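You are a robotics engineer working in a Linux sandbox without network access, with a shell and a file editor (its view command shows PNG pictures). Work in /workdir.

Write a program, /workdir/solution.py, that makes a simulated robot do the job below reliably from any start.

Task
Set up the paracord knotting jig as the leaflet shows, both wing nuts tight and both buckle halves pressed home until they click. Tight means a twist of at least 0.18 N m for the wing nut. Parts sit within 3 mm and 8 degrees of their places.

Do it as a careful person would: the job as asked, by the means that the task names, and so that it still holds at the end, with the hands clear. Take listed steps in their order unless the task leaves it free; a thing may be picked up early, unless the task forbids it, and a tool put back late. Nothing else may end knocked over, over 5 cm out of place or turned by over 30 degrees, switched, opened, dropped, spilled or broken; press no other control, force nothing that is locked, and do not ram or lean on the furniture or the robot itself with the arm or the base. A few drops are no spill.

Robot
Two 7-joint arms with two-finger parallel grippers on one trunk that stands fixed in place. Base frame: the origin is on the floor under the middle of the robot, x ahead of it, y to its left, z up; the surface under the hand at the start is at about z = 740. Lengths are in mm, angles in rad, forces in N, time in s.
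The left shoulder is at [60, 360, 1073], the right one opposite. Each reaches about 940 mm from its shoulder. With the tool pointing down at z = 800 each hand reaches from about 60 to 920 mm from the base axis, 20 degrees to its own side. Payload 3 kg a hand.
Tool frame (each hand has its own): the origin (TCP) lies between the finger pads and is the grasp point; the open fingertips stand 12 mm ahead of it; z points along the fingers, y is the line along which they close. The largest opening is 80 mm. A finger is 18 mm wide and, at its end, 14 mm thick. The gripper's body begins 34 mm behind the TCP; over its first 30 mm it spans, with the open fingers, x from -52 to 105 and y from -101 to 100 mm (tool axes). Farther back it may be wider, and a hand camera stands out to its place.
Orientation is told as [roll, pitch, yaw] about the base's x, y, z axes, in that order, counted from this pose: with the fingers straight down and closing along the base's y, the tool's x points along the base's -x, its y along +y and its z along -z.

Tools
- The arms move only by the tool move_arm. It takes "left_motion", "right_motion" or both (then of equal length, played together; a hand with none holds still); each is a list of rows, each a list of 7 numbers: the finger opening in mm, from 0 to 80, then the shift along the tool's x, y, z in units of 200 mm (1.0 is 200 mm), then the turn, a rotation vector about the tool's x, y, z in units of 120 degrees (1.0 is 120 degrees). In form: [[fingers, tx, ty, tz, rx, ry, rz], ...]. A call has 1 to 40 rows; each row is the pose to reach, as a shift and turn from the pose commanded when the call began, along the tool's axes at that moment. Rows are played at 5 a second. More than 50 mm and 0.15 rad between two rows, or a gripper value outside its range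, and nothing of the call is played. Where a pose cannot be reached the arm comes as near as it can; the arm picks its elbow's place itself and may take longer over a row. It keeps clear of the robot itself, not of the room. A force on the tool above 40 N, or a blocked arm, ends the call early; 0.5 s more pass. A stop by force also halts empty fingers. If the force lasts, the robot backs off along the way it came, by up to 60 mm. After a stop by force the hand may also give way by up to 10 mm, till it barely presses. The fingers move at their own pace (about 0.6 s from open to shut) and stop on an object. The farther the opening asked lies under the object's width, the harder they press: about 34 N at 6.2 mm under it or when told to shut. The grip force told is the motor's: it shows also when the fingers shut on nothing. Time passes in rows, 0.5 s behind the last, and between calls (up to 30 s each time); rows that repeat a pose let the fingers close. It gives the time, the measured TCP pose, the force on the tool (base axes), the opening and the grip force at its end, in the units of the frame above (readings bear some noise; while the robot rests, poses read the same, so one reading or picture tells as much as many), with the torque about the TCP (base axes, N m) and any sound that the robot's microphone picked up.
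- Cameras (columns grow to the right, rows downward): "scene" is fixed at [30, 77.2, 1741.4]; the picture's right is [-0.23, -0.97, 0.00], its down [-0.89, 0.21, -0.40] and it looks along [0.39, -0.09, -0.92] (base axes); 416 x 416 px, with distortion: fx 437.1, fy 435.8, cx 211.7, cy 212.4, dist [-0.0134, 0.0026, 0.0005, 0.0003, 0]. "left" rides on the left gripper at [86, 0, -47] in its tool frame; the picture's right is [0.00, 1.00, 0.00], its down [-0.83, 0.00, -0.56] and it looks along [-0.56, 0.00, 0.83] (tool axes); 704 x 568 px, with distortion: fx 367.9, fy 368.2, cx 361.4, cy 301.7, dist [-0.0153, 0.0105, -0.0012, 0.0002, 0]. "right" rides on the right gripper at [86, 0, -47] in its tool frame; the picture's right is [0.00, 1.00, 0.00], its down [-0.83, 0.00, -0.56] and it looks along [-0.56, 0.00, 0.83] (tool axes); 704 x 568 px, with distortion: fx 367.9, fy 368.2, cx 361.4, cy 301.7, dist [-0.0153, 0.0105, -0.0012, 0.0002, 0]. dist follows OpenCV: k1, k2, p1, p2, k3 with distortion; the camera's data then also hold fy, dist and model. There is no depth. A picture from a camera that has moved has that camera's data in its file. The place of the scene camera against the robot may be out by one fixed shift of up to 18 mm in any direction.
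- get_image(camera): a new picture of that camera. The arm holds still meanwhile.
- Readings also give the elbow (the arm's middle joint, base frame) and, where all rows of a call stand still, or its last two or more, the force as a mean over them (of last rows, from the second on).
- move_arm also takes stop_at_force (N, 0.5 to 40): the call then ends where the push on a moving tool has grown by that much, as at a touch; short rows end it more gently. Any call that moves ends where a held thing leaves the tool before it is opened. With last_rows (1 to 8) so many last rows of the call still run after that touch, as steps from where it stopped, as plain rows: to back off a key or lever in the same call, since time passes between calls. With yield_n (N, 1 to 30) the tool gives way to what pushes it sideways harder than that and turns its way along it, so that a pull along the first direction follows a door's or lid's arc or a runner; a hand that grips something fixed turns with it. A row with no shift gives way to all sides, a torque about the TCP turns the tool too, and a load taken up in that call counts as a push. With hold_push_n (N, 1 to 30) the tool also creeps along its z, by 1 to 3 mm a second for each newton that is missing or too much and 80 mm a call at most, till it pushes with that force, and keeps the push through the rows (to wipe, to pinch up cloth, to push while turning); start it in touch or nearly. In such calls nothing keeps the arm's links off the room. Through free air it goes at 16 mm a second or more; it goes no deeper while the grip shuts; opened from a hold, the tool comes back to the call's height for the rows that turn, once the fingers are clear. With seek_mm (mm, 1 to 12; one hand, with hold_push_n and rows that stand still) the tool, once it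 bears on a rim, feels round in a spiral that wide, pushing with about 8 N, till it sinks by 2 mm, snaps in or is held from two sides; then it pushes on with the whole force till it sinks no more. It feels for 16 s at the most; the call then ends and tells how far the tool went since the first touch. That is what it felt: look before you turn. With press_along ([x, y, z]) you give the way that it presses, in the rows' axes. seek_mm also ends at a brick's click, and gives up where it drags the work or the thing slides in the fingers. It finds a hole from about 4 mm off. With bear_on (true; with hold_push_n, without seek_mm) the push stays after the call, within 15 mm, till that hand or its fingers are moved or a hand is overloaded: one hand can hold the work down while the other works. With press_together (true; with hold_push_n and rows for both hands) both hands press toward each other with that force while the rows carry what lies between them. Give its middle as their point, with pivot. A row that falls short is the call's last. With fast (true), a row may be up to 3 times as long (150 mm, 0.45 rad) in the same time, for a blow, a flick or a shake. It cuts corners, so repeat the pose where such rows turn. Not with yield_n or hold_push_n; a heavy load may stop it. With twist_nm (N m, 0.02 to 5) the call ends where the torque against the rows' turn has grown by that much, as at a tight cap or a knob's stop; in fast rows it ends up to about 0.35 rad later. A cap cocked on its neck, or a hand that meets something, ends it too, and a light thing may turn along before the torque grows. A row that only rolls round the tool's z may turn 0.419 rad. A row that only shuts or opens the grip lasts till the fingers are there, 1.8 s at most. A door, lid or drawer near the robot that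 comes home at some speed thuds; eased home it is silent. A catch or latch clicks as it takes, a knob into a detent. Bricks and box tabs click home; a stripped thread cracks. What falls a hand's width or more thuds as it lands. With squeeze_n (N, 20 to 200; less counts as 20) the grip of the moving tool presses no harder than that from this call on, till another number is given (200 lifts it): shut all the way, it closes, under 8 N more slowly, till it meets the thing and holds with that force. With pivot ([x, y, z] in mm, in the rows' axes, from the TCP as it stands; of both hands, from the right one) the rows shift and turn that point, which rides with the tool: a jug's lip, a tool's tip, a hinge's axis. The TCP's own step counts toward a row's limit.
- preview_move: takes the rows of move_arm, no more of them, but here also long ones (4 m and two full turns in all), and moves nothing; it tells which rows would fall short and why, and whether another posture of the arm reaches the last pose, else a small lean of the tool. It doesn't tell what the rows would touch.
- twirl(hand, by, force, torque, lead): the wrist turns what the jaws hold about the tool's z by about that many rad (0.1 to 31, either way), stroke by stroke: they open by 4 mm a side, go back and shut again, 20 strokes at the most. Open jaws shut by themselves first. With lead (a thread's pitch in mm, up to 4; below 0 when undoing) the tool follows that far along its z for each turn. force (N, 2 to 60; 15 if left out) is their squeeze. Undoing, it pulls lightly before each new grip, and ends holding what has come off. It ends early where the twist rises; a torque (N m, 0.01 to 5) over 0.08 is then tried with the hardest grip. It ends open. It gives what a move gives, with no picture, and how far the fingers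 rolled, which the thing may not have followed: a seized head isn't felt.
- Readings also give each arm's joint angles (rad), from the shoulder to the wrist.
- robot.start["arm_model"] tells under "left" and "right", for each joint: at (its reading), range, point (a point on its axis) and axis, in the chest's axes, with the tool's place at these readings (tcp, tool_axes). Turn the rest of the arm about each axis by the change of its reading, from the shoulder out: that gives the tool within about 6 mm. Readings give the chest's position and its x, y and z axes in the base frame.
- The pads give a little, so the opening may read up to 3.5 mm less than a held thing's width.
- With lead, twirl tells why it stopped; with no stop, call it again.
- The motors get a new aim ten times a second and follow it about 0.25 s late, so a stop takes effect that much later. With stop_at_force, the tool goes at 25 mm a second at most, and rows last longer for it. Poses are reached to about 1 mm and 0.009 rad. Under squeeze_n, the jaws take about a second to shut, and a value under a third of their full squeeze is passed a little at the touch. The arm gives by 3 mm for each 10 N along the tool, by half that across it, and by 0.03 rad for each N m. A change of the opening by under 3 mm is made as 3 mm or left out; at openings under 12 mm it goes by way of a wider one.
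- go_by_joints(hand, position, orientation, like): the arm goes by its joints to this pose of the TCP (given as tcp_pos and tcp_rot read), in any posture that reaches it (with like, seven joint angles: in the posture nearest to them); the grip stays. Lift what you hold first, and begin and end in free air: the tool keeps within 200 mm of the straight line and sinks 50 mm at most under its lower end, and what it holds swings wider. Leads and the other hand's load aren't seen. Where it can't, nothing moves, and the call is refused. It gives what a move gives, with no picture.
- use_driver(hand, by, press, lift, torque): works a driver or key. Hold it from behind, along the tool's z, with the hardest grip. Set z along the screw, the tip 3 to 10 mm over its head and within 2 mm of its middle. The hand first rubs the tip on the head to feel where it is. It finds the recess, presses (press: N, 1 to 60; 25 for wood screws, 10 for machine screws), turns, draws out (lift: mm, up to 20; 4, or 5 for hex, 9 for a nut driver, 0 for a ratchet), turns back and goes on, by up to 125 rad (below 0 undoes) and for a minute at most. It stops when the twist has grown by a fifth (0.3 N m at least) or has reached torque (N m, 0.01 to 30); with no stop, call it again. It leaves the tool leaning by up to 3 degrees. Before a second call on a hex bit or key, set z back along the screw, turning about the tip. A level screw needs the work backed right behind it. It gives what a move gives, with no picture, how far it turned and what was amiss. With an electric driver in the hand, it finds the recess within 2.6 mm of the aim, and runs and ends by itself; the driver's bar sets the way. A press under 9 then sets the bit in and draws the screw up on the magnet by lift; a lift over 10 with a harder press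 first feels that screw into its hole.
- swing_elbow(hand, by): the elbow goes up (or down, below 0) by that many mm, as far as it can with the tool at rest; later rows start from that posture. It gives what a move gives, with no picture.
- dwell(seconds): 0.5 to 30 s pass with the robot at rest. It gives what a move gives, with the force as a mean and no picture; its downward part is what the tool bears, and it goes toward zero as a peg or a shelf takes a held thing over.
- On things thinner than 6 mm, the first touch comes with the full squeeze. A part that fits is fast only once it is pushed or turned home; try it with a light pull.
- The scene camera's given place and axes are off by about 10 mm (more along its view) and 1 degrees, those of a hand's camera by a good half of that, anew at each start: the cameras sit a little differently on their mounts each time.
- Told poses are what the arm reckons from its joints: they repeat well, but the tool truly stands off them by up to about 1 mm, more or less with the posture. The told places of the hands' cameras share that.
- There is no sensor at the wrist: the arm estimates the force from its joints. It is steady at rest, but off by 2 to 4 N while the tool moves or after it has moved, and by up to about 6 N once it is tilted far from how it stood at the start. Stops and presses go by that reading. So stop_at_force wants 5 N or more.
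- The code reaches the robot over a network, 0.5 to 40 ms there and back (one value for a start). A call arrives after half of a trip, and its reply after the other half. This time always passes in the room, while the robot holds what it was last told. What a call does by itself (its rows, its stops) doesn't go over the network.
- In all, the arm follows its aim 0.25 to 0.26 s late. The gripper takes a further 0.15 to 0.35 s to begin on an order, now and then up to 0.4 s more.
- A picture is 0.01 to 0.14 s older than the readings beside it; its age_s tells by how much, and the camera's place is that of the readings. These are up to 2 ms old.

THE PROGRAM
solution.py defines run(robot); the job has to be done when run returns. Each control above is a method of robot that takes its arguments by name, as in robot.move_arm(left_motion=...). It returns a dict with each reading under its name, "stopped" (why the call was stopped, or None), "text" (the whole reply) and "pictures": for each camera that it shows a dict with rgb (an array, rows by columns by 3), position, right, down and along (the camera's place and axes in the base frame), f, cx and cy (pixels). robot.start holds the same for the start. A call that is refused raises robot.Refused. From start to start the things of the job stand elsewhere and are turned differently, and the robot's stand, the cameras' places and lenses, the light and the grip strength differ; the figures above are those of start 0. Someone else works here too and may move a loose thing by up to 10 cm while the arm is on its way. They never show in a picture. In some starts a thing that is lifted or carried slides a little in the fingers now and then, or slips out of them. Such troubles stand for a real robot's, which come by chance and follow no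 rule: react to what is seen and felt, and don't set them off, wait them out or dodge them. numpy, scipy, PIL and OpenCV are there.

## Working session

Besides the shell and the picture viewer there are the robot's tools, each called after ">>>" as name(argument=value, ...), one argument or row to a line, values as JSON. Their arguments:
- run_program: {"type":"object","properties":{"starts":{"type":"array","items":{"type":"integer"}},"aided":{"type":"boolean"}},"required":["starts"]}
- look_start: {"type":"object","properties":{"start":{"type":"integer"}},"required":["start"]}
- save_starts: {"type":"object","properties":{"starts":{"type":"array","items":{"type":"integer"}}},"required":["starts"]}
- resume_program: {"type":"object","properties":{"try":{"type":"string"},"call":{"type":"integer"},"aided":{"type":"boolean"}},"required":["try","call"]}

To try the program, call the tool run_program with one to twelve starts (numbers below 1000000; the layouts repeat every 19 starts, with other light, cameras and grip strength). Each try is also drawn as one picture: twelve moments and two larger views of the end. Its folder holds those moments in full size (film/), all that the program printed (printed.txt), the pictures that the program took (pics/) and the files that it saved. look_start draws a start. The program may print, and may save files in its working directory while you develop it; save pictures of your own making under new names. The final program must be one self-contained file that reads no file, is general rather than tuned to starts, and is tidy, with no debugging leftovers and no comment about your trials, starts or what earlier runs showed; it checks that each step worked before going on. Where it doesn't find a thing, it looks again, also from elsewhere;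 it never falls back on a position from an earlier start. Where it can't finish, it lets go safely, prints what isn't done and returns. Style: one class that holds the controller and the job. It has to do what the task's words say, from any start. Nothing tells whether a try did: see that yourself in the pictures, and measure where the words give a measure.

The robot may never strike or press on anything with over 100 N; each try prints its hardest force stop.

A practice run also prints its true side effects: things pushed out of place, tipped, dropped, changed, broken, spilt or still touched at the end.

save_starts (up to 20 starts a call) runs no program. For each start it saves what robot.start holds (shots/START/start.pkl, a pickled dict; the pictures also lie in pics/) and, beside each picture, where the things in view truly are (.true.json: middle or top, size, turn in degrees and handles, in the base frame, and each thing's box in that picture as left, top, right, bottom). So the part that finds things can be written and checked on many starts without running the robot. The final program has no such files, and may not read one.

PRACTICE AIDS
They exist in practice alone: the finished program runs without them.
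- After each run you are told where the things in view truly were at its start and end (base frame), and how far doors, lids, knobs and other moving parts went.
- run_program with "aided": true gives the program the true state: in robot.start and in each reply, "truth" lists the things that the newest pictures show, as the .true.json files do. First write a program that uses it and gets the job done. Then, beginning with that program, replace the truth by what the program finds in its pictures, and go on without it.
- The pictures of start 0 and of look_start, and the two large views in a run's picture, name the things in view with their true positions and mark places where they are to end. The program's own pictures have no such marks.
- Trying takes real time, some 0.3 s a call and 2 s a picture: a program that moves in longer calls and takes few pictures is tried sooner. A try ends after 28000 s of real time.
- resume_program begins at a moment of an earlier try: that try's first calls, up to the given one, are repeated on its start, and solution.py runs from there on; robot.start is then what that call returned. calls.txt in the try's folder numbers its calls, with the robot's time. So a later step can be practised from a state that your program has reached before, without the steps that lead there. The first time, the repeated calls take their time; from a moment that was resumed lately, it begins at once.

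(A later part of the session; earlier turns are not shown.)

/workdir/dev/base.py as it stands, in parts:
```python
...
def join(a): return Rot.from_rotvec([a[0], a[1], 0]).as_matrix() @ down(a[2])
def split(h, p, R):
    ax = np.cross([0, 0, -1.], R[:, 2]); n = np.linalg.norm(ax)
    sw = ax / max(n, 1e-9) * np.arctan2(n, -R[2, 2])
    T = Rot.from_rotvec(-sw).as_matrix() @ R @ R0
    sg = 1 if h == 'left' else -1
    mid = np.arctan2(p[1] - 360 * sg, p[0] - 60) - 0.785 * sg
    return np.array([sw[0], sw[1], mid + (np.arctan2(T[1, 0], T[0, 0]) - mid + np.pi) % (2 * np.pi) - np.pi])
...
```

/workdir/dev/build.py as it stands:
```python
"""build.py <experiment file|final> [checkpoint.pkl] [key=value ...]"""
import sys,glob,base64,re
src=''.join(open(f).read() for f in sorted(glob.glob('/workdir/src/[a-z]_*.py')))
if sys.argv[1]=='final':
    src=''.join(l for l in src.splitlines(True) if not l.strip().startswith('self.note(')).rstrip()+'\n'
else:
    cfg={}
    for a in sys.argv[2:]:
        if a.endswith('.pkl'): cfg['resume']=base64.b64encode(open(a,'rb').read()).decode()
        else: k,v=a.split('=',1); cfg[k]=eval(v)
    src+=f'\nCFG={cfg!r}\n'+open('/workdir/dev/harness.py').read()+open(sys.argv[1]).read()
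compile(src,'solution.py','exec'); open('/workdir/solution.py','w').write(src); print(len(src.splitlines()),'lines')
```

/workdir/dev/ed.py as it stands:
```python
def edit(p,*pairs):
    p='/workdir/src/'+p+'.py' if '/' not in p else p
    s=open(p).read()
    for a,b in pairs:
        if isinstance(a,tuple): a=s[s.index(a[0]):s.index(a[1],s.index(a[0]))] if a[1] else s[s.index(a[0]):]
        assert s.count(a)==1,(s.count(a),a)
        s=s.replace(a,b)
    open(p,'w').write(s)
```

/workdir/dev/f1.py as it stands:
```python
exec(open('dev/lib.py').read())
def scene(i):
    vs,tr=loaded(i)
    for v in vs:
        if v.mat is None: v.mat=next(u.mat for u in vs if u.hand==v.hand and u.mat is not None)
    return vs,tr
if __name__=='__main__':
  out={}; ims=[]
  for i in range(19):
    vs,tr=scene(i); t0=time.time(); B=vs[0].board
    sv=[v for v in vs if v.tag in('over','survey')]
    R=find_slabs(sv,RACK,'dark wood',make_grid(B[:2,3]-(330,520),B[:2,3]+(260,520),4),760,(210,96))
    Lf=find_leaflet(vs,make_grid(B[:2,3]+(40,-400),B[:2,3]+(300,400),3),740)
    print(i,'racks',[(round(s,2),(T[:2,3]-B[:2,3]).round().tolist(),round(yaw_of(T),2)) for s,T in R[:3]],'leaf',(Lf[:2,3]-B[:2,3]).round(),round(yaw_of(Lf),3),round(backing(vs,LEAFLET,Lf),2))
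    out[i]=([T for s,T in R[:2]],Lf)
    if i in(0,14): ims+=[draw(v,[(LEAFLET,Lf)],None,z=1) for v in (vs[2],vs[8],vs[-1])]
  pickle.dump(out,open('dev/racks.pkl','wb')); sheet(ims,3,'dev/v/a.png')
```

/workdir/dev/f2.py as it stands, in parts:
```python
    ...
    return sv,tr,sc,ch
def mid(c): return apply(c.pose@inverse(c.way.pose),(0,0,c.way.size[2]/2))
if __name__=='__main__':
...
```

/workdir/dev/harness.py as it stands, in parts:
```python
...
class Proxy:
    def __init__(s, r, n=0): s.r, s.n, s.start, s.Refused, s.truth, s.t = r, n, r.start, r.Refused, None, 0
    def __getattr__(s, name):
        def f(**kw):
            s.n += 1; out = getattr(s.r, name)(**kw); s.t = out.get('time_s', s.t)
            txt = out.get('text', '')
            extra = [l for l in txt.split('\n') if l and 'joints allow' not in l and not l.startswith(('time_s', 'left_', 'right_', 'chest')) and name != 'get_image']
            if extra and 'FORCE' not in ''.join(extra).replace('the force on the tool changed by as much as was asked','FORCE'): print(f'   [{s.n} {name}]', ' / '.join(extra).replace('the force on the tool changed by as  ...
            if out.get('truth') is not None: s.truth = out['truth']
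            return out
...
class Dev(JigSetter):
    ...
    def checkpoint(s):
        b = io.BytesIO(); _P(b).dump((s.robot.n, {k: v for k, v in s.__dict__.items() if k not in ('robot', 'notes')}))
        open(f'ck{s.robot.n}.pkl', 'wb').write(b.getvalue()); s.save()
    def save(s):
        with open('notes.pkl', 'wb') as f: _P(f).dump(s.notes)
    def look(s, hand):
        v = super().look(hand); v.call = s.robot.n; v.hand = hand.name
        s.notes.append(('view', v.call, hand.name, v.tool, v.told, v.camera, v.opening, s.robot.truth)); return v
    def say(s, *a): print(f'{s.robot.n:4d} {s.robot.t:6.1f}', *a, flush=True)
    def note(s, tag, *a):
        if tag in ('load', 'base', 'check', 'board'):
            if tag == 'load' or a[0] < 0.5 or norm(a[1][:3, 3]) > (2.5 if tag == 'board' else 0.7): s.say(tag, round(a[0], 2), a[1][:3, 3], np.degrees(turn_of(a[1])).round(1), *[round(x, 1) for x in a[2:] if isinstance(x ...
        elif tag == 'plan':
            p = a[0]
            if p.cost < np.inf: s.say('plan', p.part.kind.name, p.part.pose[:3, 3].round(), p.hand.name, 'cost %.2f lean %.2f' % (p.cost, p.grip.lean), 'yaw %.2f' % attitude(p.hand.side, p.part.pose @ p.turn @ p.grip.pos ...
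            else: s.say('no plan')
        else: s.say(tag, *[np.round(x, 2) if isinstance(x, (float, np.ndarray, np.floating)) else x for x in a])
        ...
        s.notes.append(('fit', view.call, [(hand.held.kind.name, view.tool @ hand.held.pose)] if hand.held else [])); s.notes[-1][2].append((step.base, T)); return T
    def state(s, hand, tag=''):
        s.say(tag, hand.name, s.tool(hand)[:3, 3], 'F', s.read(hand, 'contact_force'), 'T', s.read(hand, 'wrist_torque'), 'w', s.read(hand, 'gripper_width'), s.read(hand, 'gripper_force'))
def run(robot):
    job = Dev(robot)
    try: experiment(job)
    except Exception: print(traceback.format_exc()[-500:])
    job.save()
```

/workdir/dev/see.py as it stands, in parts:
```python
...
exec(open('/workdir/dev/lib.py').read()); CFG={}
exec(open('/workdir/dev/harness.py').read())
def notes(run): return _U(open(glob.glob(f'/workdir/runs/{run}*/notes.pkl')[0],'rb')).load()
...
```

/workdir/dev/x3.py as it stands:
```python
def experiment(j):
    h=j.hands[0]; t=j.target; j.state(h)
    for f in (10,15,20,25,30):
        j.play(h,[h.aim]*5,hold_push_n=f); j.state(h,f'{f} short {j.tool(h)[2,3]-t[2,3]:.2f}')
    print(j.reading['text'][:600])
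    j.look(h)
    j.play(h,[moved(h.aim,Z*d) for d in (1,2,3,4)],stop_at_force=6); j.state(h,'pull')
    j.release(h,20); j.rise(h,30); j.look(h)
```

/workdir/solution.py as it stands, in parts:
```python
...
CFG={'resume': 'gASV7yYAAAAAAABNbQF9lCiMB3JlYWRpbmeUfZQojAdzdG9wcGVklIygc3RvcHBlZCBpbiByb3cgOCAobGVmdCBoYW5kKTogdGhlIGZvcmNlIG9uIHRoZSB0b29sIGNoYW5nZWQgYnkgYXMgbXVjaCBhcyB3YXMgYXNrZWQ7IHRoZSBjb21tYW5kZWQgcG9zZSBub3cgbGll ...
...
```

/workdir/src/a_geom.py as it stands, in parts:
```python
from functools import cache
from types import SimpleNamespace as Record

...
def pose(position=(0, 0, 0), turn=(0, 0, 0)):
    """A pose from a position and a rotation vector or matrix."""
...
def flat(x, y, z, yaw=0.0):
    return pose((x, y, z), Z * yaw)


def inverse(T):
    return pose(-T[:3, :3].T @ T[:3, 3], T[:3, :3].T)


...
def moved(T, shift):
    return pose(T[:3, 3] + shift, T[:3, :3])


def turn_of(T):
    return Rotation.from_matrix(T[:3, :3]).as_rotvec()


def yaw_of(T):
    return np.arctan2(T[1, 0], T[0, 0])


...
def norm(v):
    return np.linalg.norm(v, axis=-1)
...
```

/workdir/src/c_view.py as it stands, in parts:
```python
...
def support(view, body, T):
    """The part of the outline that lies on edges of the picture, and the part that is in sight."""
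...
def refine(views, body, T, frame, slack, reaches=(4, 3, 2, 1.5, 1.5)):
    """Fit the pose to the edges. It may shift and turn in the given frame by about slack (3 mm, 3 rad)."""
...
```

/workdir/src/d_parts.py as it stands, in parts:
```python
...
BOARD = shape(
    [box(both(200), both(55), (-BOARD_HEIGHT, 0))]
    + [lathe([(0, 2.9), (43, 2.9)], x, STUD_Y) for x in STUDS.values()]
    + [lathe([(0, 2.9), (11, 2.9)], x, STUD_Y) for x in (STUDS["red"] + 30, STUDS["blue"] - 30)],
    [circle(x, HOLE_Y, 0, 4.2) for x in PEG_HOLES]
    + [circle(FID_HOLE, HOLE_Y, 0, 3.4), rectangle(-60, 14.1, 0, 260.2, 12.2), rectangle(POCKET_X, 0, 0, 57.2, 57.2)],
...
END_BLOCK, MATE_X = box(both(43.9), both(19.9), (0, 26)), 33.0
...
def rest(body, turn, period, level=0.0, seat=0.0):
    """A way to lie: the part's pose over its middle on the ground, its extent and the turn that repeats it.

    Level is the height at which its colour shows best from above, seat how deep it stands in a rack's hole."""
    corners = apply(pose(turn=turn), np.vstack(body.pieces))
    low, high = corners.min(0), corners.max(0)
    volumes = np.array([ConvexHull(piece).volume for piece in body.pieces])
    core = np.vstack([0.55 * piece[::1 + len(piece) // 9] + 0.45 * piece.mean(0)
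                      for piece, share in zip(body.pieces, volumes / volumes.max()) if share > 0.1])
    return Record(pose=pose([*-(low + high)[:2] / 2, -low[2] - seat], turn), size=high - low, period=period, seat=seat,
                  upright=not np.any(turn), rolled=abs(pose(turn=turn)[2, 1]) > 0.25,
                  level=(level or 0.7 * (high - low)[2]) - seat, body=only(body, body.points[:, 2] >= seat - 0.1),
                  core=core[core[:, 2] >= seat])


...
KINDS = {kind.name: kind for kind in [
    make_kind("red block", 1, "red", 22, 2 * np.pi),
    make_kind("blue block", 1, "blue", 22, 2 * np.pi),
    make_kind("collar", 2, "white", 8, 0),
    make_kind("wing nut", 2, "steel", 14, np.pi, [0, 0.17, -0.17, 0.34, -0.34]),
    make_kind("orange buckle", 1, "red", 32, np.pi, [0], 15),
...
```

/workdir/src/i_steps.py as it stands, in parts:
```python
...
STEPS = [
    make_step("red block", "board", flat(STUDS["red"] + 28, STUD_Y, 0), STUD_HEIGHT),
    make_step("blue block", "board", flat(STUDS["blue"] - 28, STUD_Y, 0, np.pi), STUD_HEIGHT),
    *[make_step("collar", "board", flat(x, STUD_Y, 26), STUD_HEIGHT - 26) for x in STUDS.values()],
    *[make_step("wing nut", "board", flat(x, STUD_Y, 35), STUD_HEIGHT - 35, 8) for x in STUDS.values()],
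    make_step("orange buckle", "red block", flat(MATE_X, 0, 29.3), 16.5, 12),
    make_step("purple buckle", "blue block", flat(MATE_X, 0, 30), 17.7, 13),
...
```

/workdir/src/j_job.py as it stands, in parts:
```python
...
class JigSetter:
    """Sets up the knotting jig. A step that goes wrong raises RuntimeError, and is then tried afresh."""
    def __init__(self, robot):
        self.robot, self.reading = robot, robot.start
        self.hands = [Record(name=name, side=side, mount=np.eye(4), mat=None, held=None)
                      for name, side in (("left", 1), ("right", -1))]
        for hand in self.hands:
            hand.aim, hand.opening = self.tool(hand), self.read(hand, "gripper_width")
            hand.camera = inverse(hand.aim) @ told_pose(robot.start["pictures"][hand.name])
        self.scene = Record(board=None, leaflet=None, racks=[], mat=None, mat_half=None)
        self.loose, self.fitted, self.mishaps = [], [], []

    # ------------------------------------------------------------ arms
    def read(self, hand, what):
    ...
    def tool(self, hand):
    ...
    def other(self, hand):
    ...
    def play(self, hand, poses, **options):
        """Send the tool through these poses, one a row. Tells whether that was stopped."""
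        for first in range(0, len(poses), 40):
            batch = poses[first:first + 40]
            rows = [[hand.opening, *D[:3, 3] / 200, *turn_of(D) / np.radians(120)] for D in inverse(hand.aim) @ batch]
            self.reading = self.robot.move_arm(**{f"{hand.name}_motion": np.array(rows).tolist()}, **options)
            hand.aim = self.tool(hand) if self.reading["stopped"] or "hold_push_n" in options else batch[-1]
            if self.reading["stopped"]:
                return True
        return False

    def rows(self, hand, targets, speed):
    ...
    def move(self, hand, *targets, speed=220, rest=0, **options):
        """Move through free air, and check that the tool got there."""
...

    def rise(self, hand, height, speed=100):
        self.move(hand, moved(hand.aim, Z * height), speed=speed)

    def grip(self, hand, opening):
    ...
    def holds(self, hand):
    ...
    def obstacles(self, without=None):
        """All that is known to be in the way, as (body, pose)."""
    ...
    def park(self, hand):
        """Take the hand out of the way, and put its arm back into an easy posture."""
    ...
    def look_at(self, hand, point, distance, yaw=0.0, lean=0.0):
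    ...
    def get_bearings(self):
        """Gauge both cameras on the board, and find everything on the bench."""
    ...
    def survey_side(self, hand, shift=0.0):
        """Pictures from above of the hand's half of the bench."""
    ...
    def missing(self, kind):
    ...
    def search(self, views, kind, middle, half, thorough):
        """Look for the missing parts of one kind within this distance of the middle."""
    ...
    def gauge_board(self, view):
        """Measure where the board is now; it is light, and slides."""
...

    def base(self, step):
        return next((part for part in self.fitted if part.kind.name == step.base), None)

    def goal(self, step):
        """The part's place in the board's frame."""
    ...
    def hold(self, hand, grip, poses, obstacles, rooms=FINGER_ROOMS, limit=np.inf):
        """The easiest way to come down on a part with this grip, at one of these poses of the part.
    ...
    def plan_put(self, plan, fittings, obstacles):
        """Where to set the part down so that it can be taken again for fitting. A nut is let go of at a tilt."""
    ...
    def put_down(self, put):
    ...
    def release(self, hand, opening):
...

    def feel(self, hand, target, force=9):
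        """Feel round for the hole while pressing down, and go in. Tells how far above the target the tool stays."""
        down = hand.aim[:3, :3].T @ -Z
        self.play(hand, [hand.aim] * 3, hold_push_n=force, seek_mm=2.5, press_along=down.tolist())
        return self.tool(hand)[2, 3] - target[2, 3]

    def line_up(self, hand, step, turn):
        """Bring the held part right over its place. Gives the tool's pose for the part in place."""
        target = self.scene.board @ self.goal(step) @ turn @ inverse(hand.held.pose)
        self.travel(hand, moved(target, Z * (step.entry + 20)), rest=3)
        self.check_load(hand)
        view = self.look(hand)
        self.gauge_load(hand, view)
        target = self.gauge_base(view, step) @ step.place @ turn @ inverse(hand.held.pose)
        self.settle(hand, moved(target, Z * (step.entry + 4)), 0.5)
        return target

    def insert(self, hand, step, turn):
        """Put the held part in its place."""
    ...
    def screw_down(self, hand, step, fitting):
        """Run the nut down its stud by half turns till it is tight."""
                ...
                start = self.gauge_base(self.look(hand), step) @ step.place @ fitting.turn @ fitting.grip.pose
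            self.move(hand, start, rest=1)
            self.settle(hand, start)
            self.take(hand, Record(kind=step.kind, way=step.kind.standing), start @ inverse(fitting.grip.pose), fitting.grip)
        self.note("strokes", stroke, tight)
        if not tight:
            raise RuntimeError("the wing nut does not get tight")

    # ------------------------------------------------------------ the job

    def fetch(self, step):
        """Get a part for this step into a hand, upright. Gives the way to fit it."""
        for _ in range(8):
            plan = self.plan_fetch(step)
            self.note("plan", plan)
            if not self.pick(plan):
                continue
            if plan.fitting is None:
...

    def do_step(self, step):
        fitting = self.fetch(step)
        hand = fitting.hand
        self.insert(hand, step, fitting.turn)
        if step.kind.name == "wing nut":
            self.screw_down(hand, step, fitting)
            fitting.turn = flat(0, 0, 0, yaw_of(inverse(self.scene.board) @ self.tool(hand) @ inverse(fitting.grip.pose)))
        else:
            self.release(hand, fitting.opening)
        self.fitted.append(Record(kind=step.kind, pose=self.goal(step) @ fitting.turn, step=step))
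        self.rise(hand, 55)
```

```bash
cd /workdir && export OMP_NUM_THREADS=1 OPENBLAS_NUM_THREADS=1 && python - <<'EOF'
exec(open('dev/ed.py').read())
edit('j_job',
('''        self.loose, self.fitted, self.mishaps = [], [], []
''','''        self.loose, self.fitted, self.mishaps, self.clicked = [], [], [], False
'''),
('''            if self.reading["stopped"]:
                return True
''','''            self.clicked |= bool(re.search("heard.*(snap|click)", self.reading["text"]))
            if self.reading["stopped"]:
                return True
'''),
('''    def base(self, step):
''','''    def shows(self, view, part):
        """How well the view bears out that a fitted part is in its place; None where too little of it is in sight."""
        board, kind = self.scene.board, part.kind
        others = [(other.kind.body, board @ other.pose) for other in self.fitted if other is not part]
        view = Record(**{**vars(view), "blockers": view.blockers[:1] + others + [(BOARD, board)]})
        fit = refine([view], kind.body, board @ part.pose, board @ part.pose, [1, 1, 0.5, 0.01, 0.01, 0.05 * (kind.period > 0)])
        score, share = support(view, kind.body, fit)
        self.note("shows", kind.name, score, share, inverse(board @ part.pose) @ fit, view)
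        return score if share > 0.25 else None

    def base(self, step):
'''),
(('    def feel(self','    def line_up'),'''    def press(self, hand, force, rows, **options):
        """Press straight down with this force."""
        down = hand.aim[:3, :3].T @ -Z
        self.play(hand, [hand.aim] * rows, hold_push_n=force, press_along=down.tolist(), **options)

    def feel(self, hand, target):
        """Feel round for the hole while pressing down, and go in. Tells how far above the target the tool stays."""
        self.press(hand, 9, 3, seek_mm=2.5)
        return self.tool(hand)[2, 3] - target[2, 3]

'''),
('''    # ------------------------------------------------------------ the job
''','''    def click_home(self, hand, target):
        """Press a buckle half onto its mate till it clicks, and take the load off again."""
        for force in (18, 30):
            if not self.clicked:
                self.press(hand, force, 6)
                self.note("press", force, self.clicked, self.tool(hand)[2, 3] - target[2, 3], self.read(hand, "contact_force"))
        self.press(hand, 2, 6)
        self.note("unload", self.tool(hand)[2, 3] - target[2, 3], self.read(hand, "contact_force"))
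        if not self.clicked:
            raise RuntimeError(f"the {hand.held.kind.name} does not click")

    # ------------------------------------------------------------ the job
'''),
(('    def do_step',None),'''    def do_step(self, step):
        fitting = self.fetch(step)
        hand, self.clicked = fitting.hand, False
        target = self.insert(hand, step, fitting.turn)
        if "buckle" in step.kind.name:
            self.click_home(hand, target)
        if step.kind.name == "wing nut":
            self.screw_down(hand, step, fitting)
            fitting.turn = flat(0, 0, 0, yaw_of(inverse(self.scene.board) @ self.tool(hand) @ inverse(fitting.grip.pose)))
        else:
            self.release(hand, fitting.opening)
        self.fitted.append(Record(kind=step.kind, pose=self.goal(step) @ fitting.turn, step=step))
        self.rise(hand, 55, rest=3)
        view = self.look(hand)
        self.gauge_board(view)
        self.shows(view, self.fitted[-1])

    def inspect(self):
        """Look at the whole jig from both ends."""
        for hand in self.hands:
            self.park(self.other(hand))
            hand.opening = 80.0
            for aside, lean in ((150, 0), (60, -0.4)):
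                view = self.look_at(hand, self.scene.board[:3, 3] + (0, hand.side * aside, 30), 230, 0, lean)
                self.gauge_board(view)
                for part in self.fitted:
                    self.shows(view, part)

    def free_hands(self):
        """Draw both hands back from what they touch, and set down what they hold."""
        for hand in sorted(self.hands, key=self.holds):
            hand.aim = self.tool(hand)
            if self.holds(hand):
                self.play(hand, self.rows(hand, [moved(hand.aim, Z * 50)], 40), stop_at_force=12)
            else:
                self.release(hand, max(hand.opening, hand.held.width + 8 if hand.held else 0))
                self.play(hand, self.rows(hand, [hand.aim @ pose(-Z * 50)], 40), stop_at_force=12)
        for hand in sorted(self.hands, key=self.holds):
            if self.holds(hand):
                held = hand.held
                grip = Record(pose=inverse(held.pose), width=held.width, lean=0.0)
                plan = Record(hand=hand, part=held, grip=grip, opening=min(held.width + 10, 80), tilt=0.0)
                self.put_down(self.plan_put(plan, [], self.obstacles()))
            hand.held = None
            self.park(hand)

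    def recover(self, failures):
        """Empty the hands and look for all the loose parts again, each time from other places."""
        self.free_hands()
        views = []
        for hand in self.hands:
            self.park(self.other(hand))
            hand.opening = 80.0
            views += self.survey_side(hand, (0, 35, -35, 70)[failures % 4])
            self.gauge_board(views[-3])
        self.take_stock(views, failures > 1)

    def open_steps(self):
        return [step for step in STEPS if not any(part.step is step for part in self.fitted)]

    def run(self):
        self.get_bearings()
        failures = 0
        while self.open_steps() and failures < 5:
            try:
                if failures:
                    self.recover(failures)
                self.do_step(self.open_steps()[0])
                failures = 0
            except (RuntimeError, self.robot.Refused) as trouble:
                print(f"Trying again: {trouble}")
                failures += 1
        self.inspect()
        self.free_hands()
        for step in self.open_steps():
            print(f"Not done: the {step.kind.name} is not fitted")


def run(robot):
    JigSetter(robot).run()
'''),
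('''    def rise(self, hand, height, speed=100):
        self.move(hand, moved(hand.aim, Z * height), speed=speed)
''','''    def rise(self, hand, height, speed=100, rest=0):
        self.move(hand, moved(hand.aim, Z * height), speed=speed, rest=rest)
'''),
)
edit('a_geom',('from functools import cache\n','import re\nfrom functools import cache\n'))
edit('i_steps',('flat(MATE_X, 0, 29.3), 16.5, 12)','flat(MATE_X, 0, 30.5), 15.3, 10)'))
edit('/workdir/dev/harness.py',
('''        elif tag == 'plan':''','''        elif tag == 'shows':
            s.notes.append(('shows', a[4].call, *a[:4])); s.last_shows = a
        elif tag == 'confirm':
            if a[0] < 0.5 or norm(a[1]) > 3 or not a[2]: s.say(tag, round(a[0], 2), a[1], a[2])
        elif tag == 'plan':'''),
('''    def state(s''','''    def do_step(s, step):
        s.checkpoint(); s.say('==', [t is step for t in STEPS].index(True), step.kind.name); super().do_step(step)
        a = s.last_shows; s.last_shows = None; s.say('shows', round(a[1], 2), round(a[2], 2), a[3][:3, 3].round(1), np.degrees(turn_of(a[3])).round(1))
    def take_stock(j, views, thorough=False):
        super().take_stock(views, thorough); j.say('stock', j.scene.board[:2, 3].round(), len(j.scene.racks), ' '.join(f'{p.kind.name[:3]}{p.score*100:.0f}' for p in j.loose), 'MISSING', [k.name for k in KINDS.values() if j.missing(k)])
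    def recover(s, n):
        s.checkpoint(); super().recover(n)
    def state(s'''),
("""if l and 'joints allow' not in l and not l.startswith(('time_s', 'left_', 'right_', 'chest')) and name != 'get_image']""",
"""if l and 'joints allow' not in l and not l.startswith(('time_s', 'left_', 'right_', 'chest')) and name != 'get_image' and l != s.stops]
            s.stops = next((l for l in txt.split('\\n') if l.startswith('stops so far')), s.stops)"""),
("s.truth, s.t = r, n, r.start, r.Refused, None, 0","s.truth, s.t, s.stops = r, n, r.start, r.Refused, None, 0, ''"),
("if k not in ('robot', 'notes')","if k not in ('robot', 'notes', 'last_shows')"),
("""    job = Dev(robot)
    try: experiment(job)
    except Exception: print(traceback.format_exc()[-500:])
    job.save()""","""    job = Dev(robot)
    import contextlib, sys
    with open('log.txt', 'w') as f, contextlib.redirect_stdout(f):
        try: experiment(job)
        except Exception: print('CRASH', traceback.format_exc()[-700:])
    job.save()
    L = open('log.txt').read().splitlines()
    print('\\n'.join(L if CFG.get('verbose') else [l[:170] for l in L if l.startswith(('Trying', 'Not done', 'CRASH')) or 'stops so far' in l][:8] + [f'{job.robot.n} calls {job.robot.t} s, fitted {len(job.fitted)}']))"""),
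)
open('dev/x6.py','w').write('''def experiment(j):
    if CFG.get('resume'): j.get_bearings=lambda:None
    if CFG.get('recover'): j.recover(CFG['recover'])
    j.run()
''')
EOF
python dev/f2.py 0 1 2 3 4 5 6 7 8 9 > /tmp/f_a.txt & python dev/f2.py 10 11 12 13 14 15 16 17 18 > /tmp/f_b.txt; wait; cat /tmp/f_a.txt /tmp/f_b.txt
```

```text
0 red 72|blu 58|col 64,60|win 68L,65L|ora 64L|pur 69L|rod 79|bal 62|rod 59Sx,42Sx,39Sx MISSING|spa 69|peg 69,64,58,50|fid 51S 49
1 red 71|blu 55|col 81,56|win 56L,54L|ora 62L|pur 59L|rod 59|bal 54|rod 58Sx,57Sx MISSING MISSING|spa 55|peg 65,65,63,61|fid 63S 48
2 red 77|blu 68|col 72,70|win 64L,62L|ora 74L|pur 72L|rod 79|bal 82|rod 55Sx,51Sx,47Lx,39Lx|spa 71|peg 63,61,61,59|fid 79S 65
3 red 71|blu 67|col 72,71|win 66L,64L|ora 66L|pur 71L|rod 68|bal 56|rod 54Lx,51Sx,39Lx,37Sx|spa 67|peg 71,68,57,54|fid 56S 59
4 red 66|blu 63|col 57,54|win 55L,48L|ora 64L|pur 64L|rod 66|bal 80|rod 61Sx,42Sx,38Sx MISSING|spa 70|peg 66,64,52,49|fid 83S 50
5 red 80|blu 75|col 73,72|win 66L,61L|ora 71L|pur 67L|rod 79|bal 58|rod 66Sx,62Sx,45Sx,39Sx|spa 73|peg 73,68,67,65|fid 81S 40
6 red 74|blu 65|col 77,67|win 56L,52L|ora 59L|pur 57L|rod 70|bal 57|rod 61Sx,43Sx,42Sx,36Sx|spa 63|peg 67,59,56,53|fid 69Sx 40
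7 red 71|blu 71|col 70,60|win 61L,57L|ora 75L|pur 58L|rod 68|bal 56|rod 61Sx,52Sx,50Sx,36Sx|spa 69|peg 67,66,64,60|fid 51S 44
8 red 68|blu 64|col 57,55|win 62L,60L|ora 70L|pur 67L|rod 65|bal 64|rod 58Sx,52Sx,37Lx,36Sx|spa 63|peg 60,53,49,48|fid 63Sx 48
9 red 78|blu 71|col 74,63|win 70L,58L|ora 66L|pur 61L|rod 77|bal 69|rod 61Sx,45Sx,44Lx,38Sx|spa 74|peg 75,70,62,58L|fid 75Sx 59
10 red 81|blu 61|col 68,60|win 79L,50L|ora 58L|pur 58L|rod 72|bal 76|rod 64Sx,61Sx,51Sx,48Sx|spa 64|peg 71,71,62,60|fid 62S 44
11 red 70|blu 64|col 69,63|win 66L,55L|ora 65L|pur 66L|rod 74|bal 64|rod 43Sx,41Sx,39Sx MISSING|spa 67|peg 61,61,59,56|fid 58S 50
12 red 80|blu 74|col 69,60|win 64L,62L|ora 62L|pur 64L|rod 76|bal 62|rod 60Sx,55Sx,53Sx,40Sx|spa 74|peg 70,69,67Sx,59|fid 75S 46
13 red 78|blu 68|col 80,66|win 60L,54L|ora 67L|pur 69L|rod 79|bal 65|rod 59Sx,58Sx,58Sx,36Sx|spa 72|peg 72,62,60,57|fid 69S 58
14 red 78|blu 65|col 69,57|win 77L,59L|ora 63L|pur 68L|rod 76|bal 58|rod 61Sx,52Sx,52Sx MISSING|spa 70|peg 65,64,64,63|fid 75S 49
15 red 82|blu 73|col 77,72|win 68L,56L|ora 61L|pur 70L|rod 78|bal 66|rod 60Sx,37Sx MISSING MISSING|spa 73|peg 71,63,61,60|fid 60S 47
16 red 75|blu 68|col 80,64|win 79L,70L|ora 73L|pur 58L|rod 74|bal 57|rod 56Sx,46Lx,41Sx,37Sx|spa 73|peg 69,66,65,60|fid 72S 40
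17 red 80|blu 72|col 68,63|win 61L,58L|ora 73L|pur 70L|rod 81|bal 61|rod 63Sx,61Sx,55Sx,40Lx|spa 75|peg 66,66,66,64|fid 62S 47
18 red 64|blu 58|col 63,53|win 69L,57L|ora 63L|pur 75L|rod 65|bal 69|rod 56Sx,56Sx,55Sx,39Lx|spa 62|peg 70,62,55L,52|fid 69S 52
```

```bash
cd /workdir && export OMP_NUM_THREADS=1 OPENBLAS_NUM_THREADS=1 && grep -n "def run\|def click_home\|def shows" src/j_job.py && sed -i 's/volumes.max()) if share > 0.1\])/volumes.max()) if share > 0.045])/' src/d_parts.py && sed -i "s/def mid(c): return apply(c.pose@inverse(c.way.pose),(0,0,c.way.size\[2\]\/2))/def mid(c): return apply(c.pose@inverse(c.way.pose),(0,0,c.way.size[2]\/2-c.way.seat))/" dev/f2.py && (timeout 560 python dev/f2.py 0 1 2 3 4 5 6 7 8 9 > /tmp/f_a.txt & timeout 560 python dev/f2.py 10 11 12 13 14 15 16 17 18 > /tmp/f_b.txt; wait); cat /tmp/f_a.txt /tmp/f_b.txt
```

```text
270:    def shows(self, view, part):
555:    def click_home(self, hand, target):
643:    def run(self):
661:def run(robot):
0 red 72|blu 58|col 64,60|win 68L,65L|ora 63L|pur 69L|rod 79|bal 62|rod 62S,61S,56S,48S|spa 69|peg 69,64,58,50|fid 51S 55
1 red 71|blu 55|col 81,56|win 56L,54L|ora 62L|pur 59L|rod 59|bal 54|rod 60S,59S,59S,55S|spa 55|peg 65,65,63,61|fid 63S 57
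2 red 77|blu 68|col 72,70|win 64L,62L|ora 74L|pur 72L|rod 79|bal 82|rod 62S,58S,55S,53S|spa 71|peg 63,61,61,59|fid 79S 59
3 red 71|blu 67|col 72,71|win 66L,64L|ora 67L|pur 71L|rod 68|bal 56|rod 66S,64S,59S,59S|spa 67|peg 71,68,57,54|fid 56S 53
4 red 66|blu 63|col 57,54|win 55L,48L|ora 64L|pur 64L|rod 66|bal 80|rod 61S,55S,54S,44S|spa 70|peg 66,64,52,49|fid 83S 61
5 red 82|blu 75|col 73,72|win 66L,61L|ora 70L|pur 67L|rod 79|bal 58|rod 72S,66S,64S,60S|spa 73|peg 73,68,67,65|fid 81S 60
6 red 74|blu 65|col 77,67|win 56L,52L|ora 59L|pur 57L|rod 70|bal 57|rod 78S,58S,56S,45S|spa 63|peg 67,59,56,53|fid 69S 62
7 red 71|blu 71|col 70,60|win 61L,57L|ora 75L|pur 58L|rod 68|bal 56|rod 66S,56S,55S,52S|spa 69|peg 67,66,64,60|fid 51S 60
8 red 68|blu 64|col 57,55|win 62L,60L|ora 71L|pur 67L|rod 65|bal 64|rod 64S,57S,54S,51S|spa 63|peg 60,53,49,48|fid 63S 57
10 red 86|blu 61|col 68,60|win 79L,50L|ora 58L|pur 58L|rod 72|bal 76|rod 68S,66S,63S,58S|spa 64|peg 71,71,62,60|fid 62S 55
11 red 70|blu 64|col 69,63|win 66L,55L|ora 65L|pur 66L|rod 74|bal 64|rod 54S,47S,47S,42S|spa 67|peg 61,61,59,56|fid 58S 57
12 red 80|blu 74|col 69,60|win 64L,62L|ora 62L|pur 64L|rod 76|bal 62|rod 63S,58S,57S,54S|spa 74|peg 70,69,67S,59|fid 75S 53
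13 red 78|blu 68|col 80,66|win 60L,54L|ora 67L|pur 69L|rod 79|bal 65|rod 62S,60S,58S,56S|spa 72|peg 72,62,60,57|fid 69S 60
14 red 81|blu 65|col 69,57|win 77L,59L|ora 63L|pur 68L|rod 76|bal 58|rod 63S,61S,54S,54S|spa 70|peg 65,64,64,63|fid 75S 56
15 red 82|blu 73|col 77,72|win 68L,56L|ora 61L|pur 70L|rod 78|bal 66|rod 63S,62S,54S,48S|spa 73|peg 71,63,61,60|fid 60S 59
16 red 75|blu 68|col 80,64|win 79L,70L|ora 73L|pur 58L|rod 74|bal 57|rod 63S,62S,59S,56S|spa 73|peg 69,66,65,60|fid 72S 55
17 red 80|blu 72|col 68,63|win 61L,58L|ora 73L|pur 70L|rod 81|bal 61|rod 65S,63S,63S,55S|spa 75|peg 66,66,66,64|fid 62S 59
18 red 64|blu 58|col 63,53|win 69L,57L|ora 64L|pur 75L|rod 65|bal 69|rod 68S,58S,58S,57S|spa 62|peg 70,62,55L,52|fid 69S 63
```

```bash
cd /workdir && export OMP_NUM_THREADS=1 OPENBLAS_NUM_THREADS=1 && python dev/build.py dev/x6.py && (nohup python dev/p1.py 0 16 8 15 6 2 3 4 5 7 9 10 11 12 13 14 17 18 1 > /tmp/p1.txt 2>&1 &) ; echo started
```

```text
1603 lines
started
```

>>> run_program(
  starts=[1,2,3],
)

```text
start 1: the program ran to its end; ended at 1240 s after 577 calls; force stops 0; side effects: light switch rocker1 was changed; picture: runs/029_start1/film.png
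truly, at the start (base frame, mm): jig board middle [522.0, 135.0, 772.0], turned -91.0 degrees; red end block middle [338.0, 253.0, 763.0], turned -109.0 degrees; nylon collar middle [701.0, 462.0, 744.0], turned 14.0 degrees; blue end block middle [335.0, 53.0, 764.0], turned 113.0 degrees; nylon collar middle [557.0, -99.0, 744.0], turned 39.0 degrees; rod block middle [362.0, 154.0, 758.0], turned -167.0 degrees; knotting rod middle [532.0, 434.0, 792.0], turned -90.0 degrees; cord peg middle [288.0, 395.0, 760.0], turned -73.0 degrees; knotting rod middle [532.0, 386.0, 792.0], turned -90.0 degrees; cord peg middle [429.0, 482.0, 760.0], turned 172.0 degrees; knotting rod middle [482.0, 434.0, 792.0], turned -90.0 degrees; cord peg middle [482.0, 483.0, 760.0], turned 24.0 degrees; knotting rod middle [482.0, 386.0, 792.0], turned -90.0 degrees; cord peg middle [430.0, 205.0, 760.0], turned -177.0 degrees; core ball middle [410.0, -61.0, 754.0], turned 58.0 degrees; rod spacer middle [414.0, 38.0, 745.0], turned -103.0 degrees
truly, at the end (base frame, mm): jig board middle [517.0, 128.0, 772.0], turned -91.0 degrees; red end block middle [499.0, 276.0, 783.0], turned -91.0 degrees; nylon collar middle [499.0, 304.0, 790.0], turned 72.0 degrees; blue end block middle [495.0, 84.0, 784.0], turned 89.0 degrees; nylon collar middle [494.0, 56.0, 790.0], turned 159.0 degrees; rod block middle [515.0, -21.0, 764.0], turned 89.0 degrees; knotting rod middle [532.0, 434.0, 792.0], turned -90.0 degrees; cord peg middle [288.0, 395.0, 760.0], turned -73.0 degrees; knotting rod middle [366.0, -66.0, 787.0], turned -105.0 degrees; cord peg middle [429.0, 482.0, 760.0], turned 172.0 degrees; knotting rod middle [482.0, 434.0, 792.0], turned -90.0 degrees; cord peg middle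 [482.0, 483.0, 760.0], turned 24.0 degrees; knotting rod middle [482.0, 386.0, 792.0], turned -90.0 degrees; cord peg middle [430.0, 205.0, 760.0], turned -177.0 degrees; core ball middle [515.0, -21.0, 795.0], turned 116.0 degrees; rod spacer middle [414.0, 38.0, 745.0], turned -103.0 degrees
Trying again: the wing nut is not in the left hand
   [272 move_arm] stops so far: 1 / stopped in row 9 (right hand): the arm was blocked (arm near the robot's body)
Trying again: the right hand did not get there: stopped in row 9 (right hand): the arm was blocked (arm near the robot's body); the commanded pose is now the measured one
Trying again: no clear way for the left hand
Trying again: the board is not where it was
Trying again: the board is not where it was
   [561 move_arm] the left wrist leant on something, up to 27 N / heard: click / stops so far: 2 / stopped in row 8 (left hand): the arm was blocked (hand on something ou
Trying again: the left hand did not get there: stopped in row 8 (left hand): the arm was blocked (hand on something outside); the commanded pose is now the measured one
577 calls 1240.4 s, fitted 10

start 2: the program ran to its end; ended at 994 s after 424 calls; force stops 0; side effects: light switch rocker1 was changed; knot buckle plug is still touched; picture: runs/029_start2/film.png
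truly, at the start (base frame, mm): jig board middle [560.0, -25.0, 772.0], turned -90.0 degrees; red end block middle [369.0, 104.0, 763.0], turned -79.0 degrees; nylon collar middle [687.0, 267.0, 744.0], turned 94.0 degrees; blue end block middle [426.0, -219.0, 764.0], turned -123.0 degrees; nylon collar middle [455.0, -126.0, 744.0], turned -155.0 degrees; rod block middle [409.0, 5.0, 758.0], turned -95.0 degrees; knotting rod middle [560.0, 299.0, 792.0], turned -90.0 degrees; cord peg middle [351.0, 194.0, 760.0], turned -122.0 degrees; knotting rod middle [560.0, 251.0, 792.0], turned -90.0 degrees; cord peg middle [478.0, 362.0, 760.0], turned 105.0 degrees; knotting rod middle [510.0, 299.0, 792.0], turned -90.0 degrees; cord peg middle [670.0, 350.0, 760.0], turned -91.0 degrees; knotting rod middle [510.0, 251.0, 792.0], turned -90.0 degrees; cord peg middle [437.0, 93.0, 760.0], turned -46.0 degrees; core ball middle [544.0, -465.0, 754.0], turned 12.0 degrees; rod spacer middle [387.0, -82.0, 745.0], turned 91.0 degrees
truly, at the end (base frame, mm): jig board middle [561.0, -25.0, 772.0], turned -89.0 degrees; red end block middle [538.0, 122.0, 783.0], turned -89.0 degrees; nylon collar middle [538.0, 149.0, 790.0], turned 124.0 degrees; blue end block middle [540.0, -70.0, 784.0], turned 91.0 degrees; nylon collar middle [540.0, -98.0, 790.0], turned -155.0 degrees; rod block middle [409.0, 5.0, 758.0], turned -95.0 degrees; knotting rod middle [560.0, 299.0, 792.0], turned -90.0 degrees; cord peg middle [351.0, 194.0, 760.0], turned -122.0 degrees; knotting rod middle [560.0, 251.0, 792.0], turned -90.0 degrees; cord peg middle [478.0, 362.0, 760.0], turned 105.0 degrees; knotting rod middle [510.0, 299.0, 792.0], turned -90.0 degrees; cord peg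 middle [670.0, 350.0, 760.0], turned -91.0 degrees; knotting rod middle [510.0, 251.0, 792.0], turned -90.0 degrees; cord peg middle [437.0, 93.0, 760.0], turned -46.0 degrees; rod spacer middle [387.0, -82.0, 745.0], turned 91.0 degrees; lacing fid middle [551.0, -344.0, 784.0], turned -100.0 degrees
Trying again: no clear way for the right hand
Trying again: no clear way for the right hand
Trying again: no clear way for the right hand
Trying again: no clear way for the right hand
   [399 move_arm] the right wrist leant on something, up to 16 N / stops so far: 1 / stopped in row 7 (right hand): the arm was blocked (hand on something outside)
Trying again: no clear way for the right hand
CRASH Traceback (most recent call last):
424 calls 994.3 s, fitted 6

start 3: the program ran to its end; ended at 956 s after 445 calls; force stops 0; side effects: knot buckle shell on the floor; picture: runs/029_start3/film.png
truly, at the start (base frame, mm): jig board middle [610.0, -75.0, 772.0], turned -90.0 degrees; red end block middle [499.0, 47.0, 763.0], turned -69.0 degrees; nylon collar middle [611.0, 292.0, 744.0], turned 169.0 degrees; blue end block middle [404.0, -254.0, 764.0], turned 51.0 degrees; nylon collar middle [378.0, -127.0, 744.0], turned 177.0 degrees; rod block middle [392.0, -34.0, 758.0], turned -68.0 degrees; knotting rod middle [615.0, 232.0, 792.0], turned -86.0 degrees; cord peg middle [467.0, 297.0, 760.0], turned 14.0 degrees; knotting rod middle [619.0, 184.0, 792.0], turned -86.0 degrees; cord peg middle [376.0, 130.0, 760.0], turned -26.0 degrees; knotting rod middle [565.0, 228.0, 792.0], turned -86.0 degrees; cord peg middle [392.0, 295.0, 760.0], turned 113.0 degrees; knotting rod middle [569.0, 180.0, 792.0], turned -86.0 degrees; cord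 peg middle [464.0, 128.0, 760.0], turned -133.0 degrees; core ball middle [507.0, -218.0, 754.0], turned 131.0 degrees; rod spacer middle [503.0, -96.0, 745.0], turned 112.0 degrees
truly, at the end (base frame, mm): jig board middle [612.0, -75.0, 772.0], turned -89.0 degrees; red end block middle [588.0, 72.0, 783.0], turned -89.0 degrees; nylon collar middle [592.0, -148.0, 790.0], turned -85.0 degrees; blue end block middle [592.0, -120.0, 784.0], turned 91.0 degrees; nylon collar middle [588.0, 100.0, 790.0], turned -93.0 degrees; rod block middle [392.0, -34.0, 758.0], turned -68.0 degrees; knotting rod middle [615.0, 232.0, 792.0], turned -86.0 degrees; knotting rod middle [619.0, 184.0, 792.0], turned -86.0 degrees; knotting rod middle [565.0, 228.0, 792.0], turned -86.0 degrees; knotting rod middle [569.0, 180.0, 792.0], turned -86.0 degrees; cord peg middle [464.0, 128.0, 760.0], turned -133.0 degrees; core ball middle [507.0, -218.0, 754.0], turned 131.0 degrees; rod spacer middle [503.0, -96.0, 745.0], turned 112.0 degrees; lacing fid middle [699.0, -423.0, 784.0], turned -117.0 degrees; pronged buckle middle [589.0, 39.0, 808.0], turned 91.0 degrees; wing nut middle [592.0, -148.0, 805.0], turned 116.0 degrees
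Trying again: the left hand did not get there: stopped in row 4 (left hand): the force on the tool changed by as much as was asked; the commanded pose now lies on the row
Trying again: there is no place to put the purple buckle down
Trying again: there is no place to put the purple buckle down
Trying again: there is no place to put the purple buckle down
Trying again: there is no place to put the purple buckle down
Not done: the purple buckle is not fitted
Not done: the rod block is not fitted
Not done: the ball is not fitted
445 calls 956.1 s, fitted 7
```

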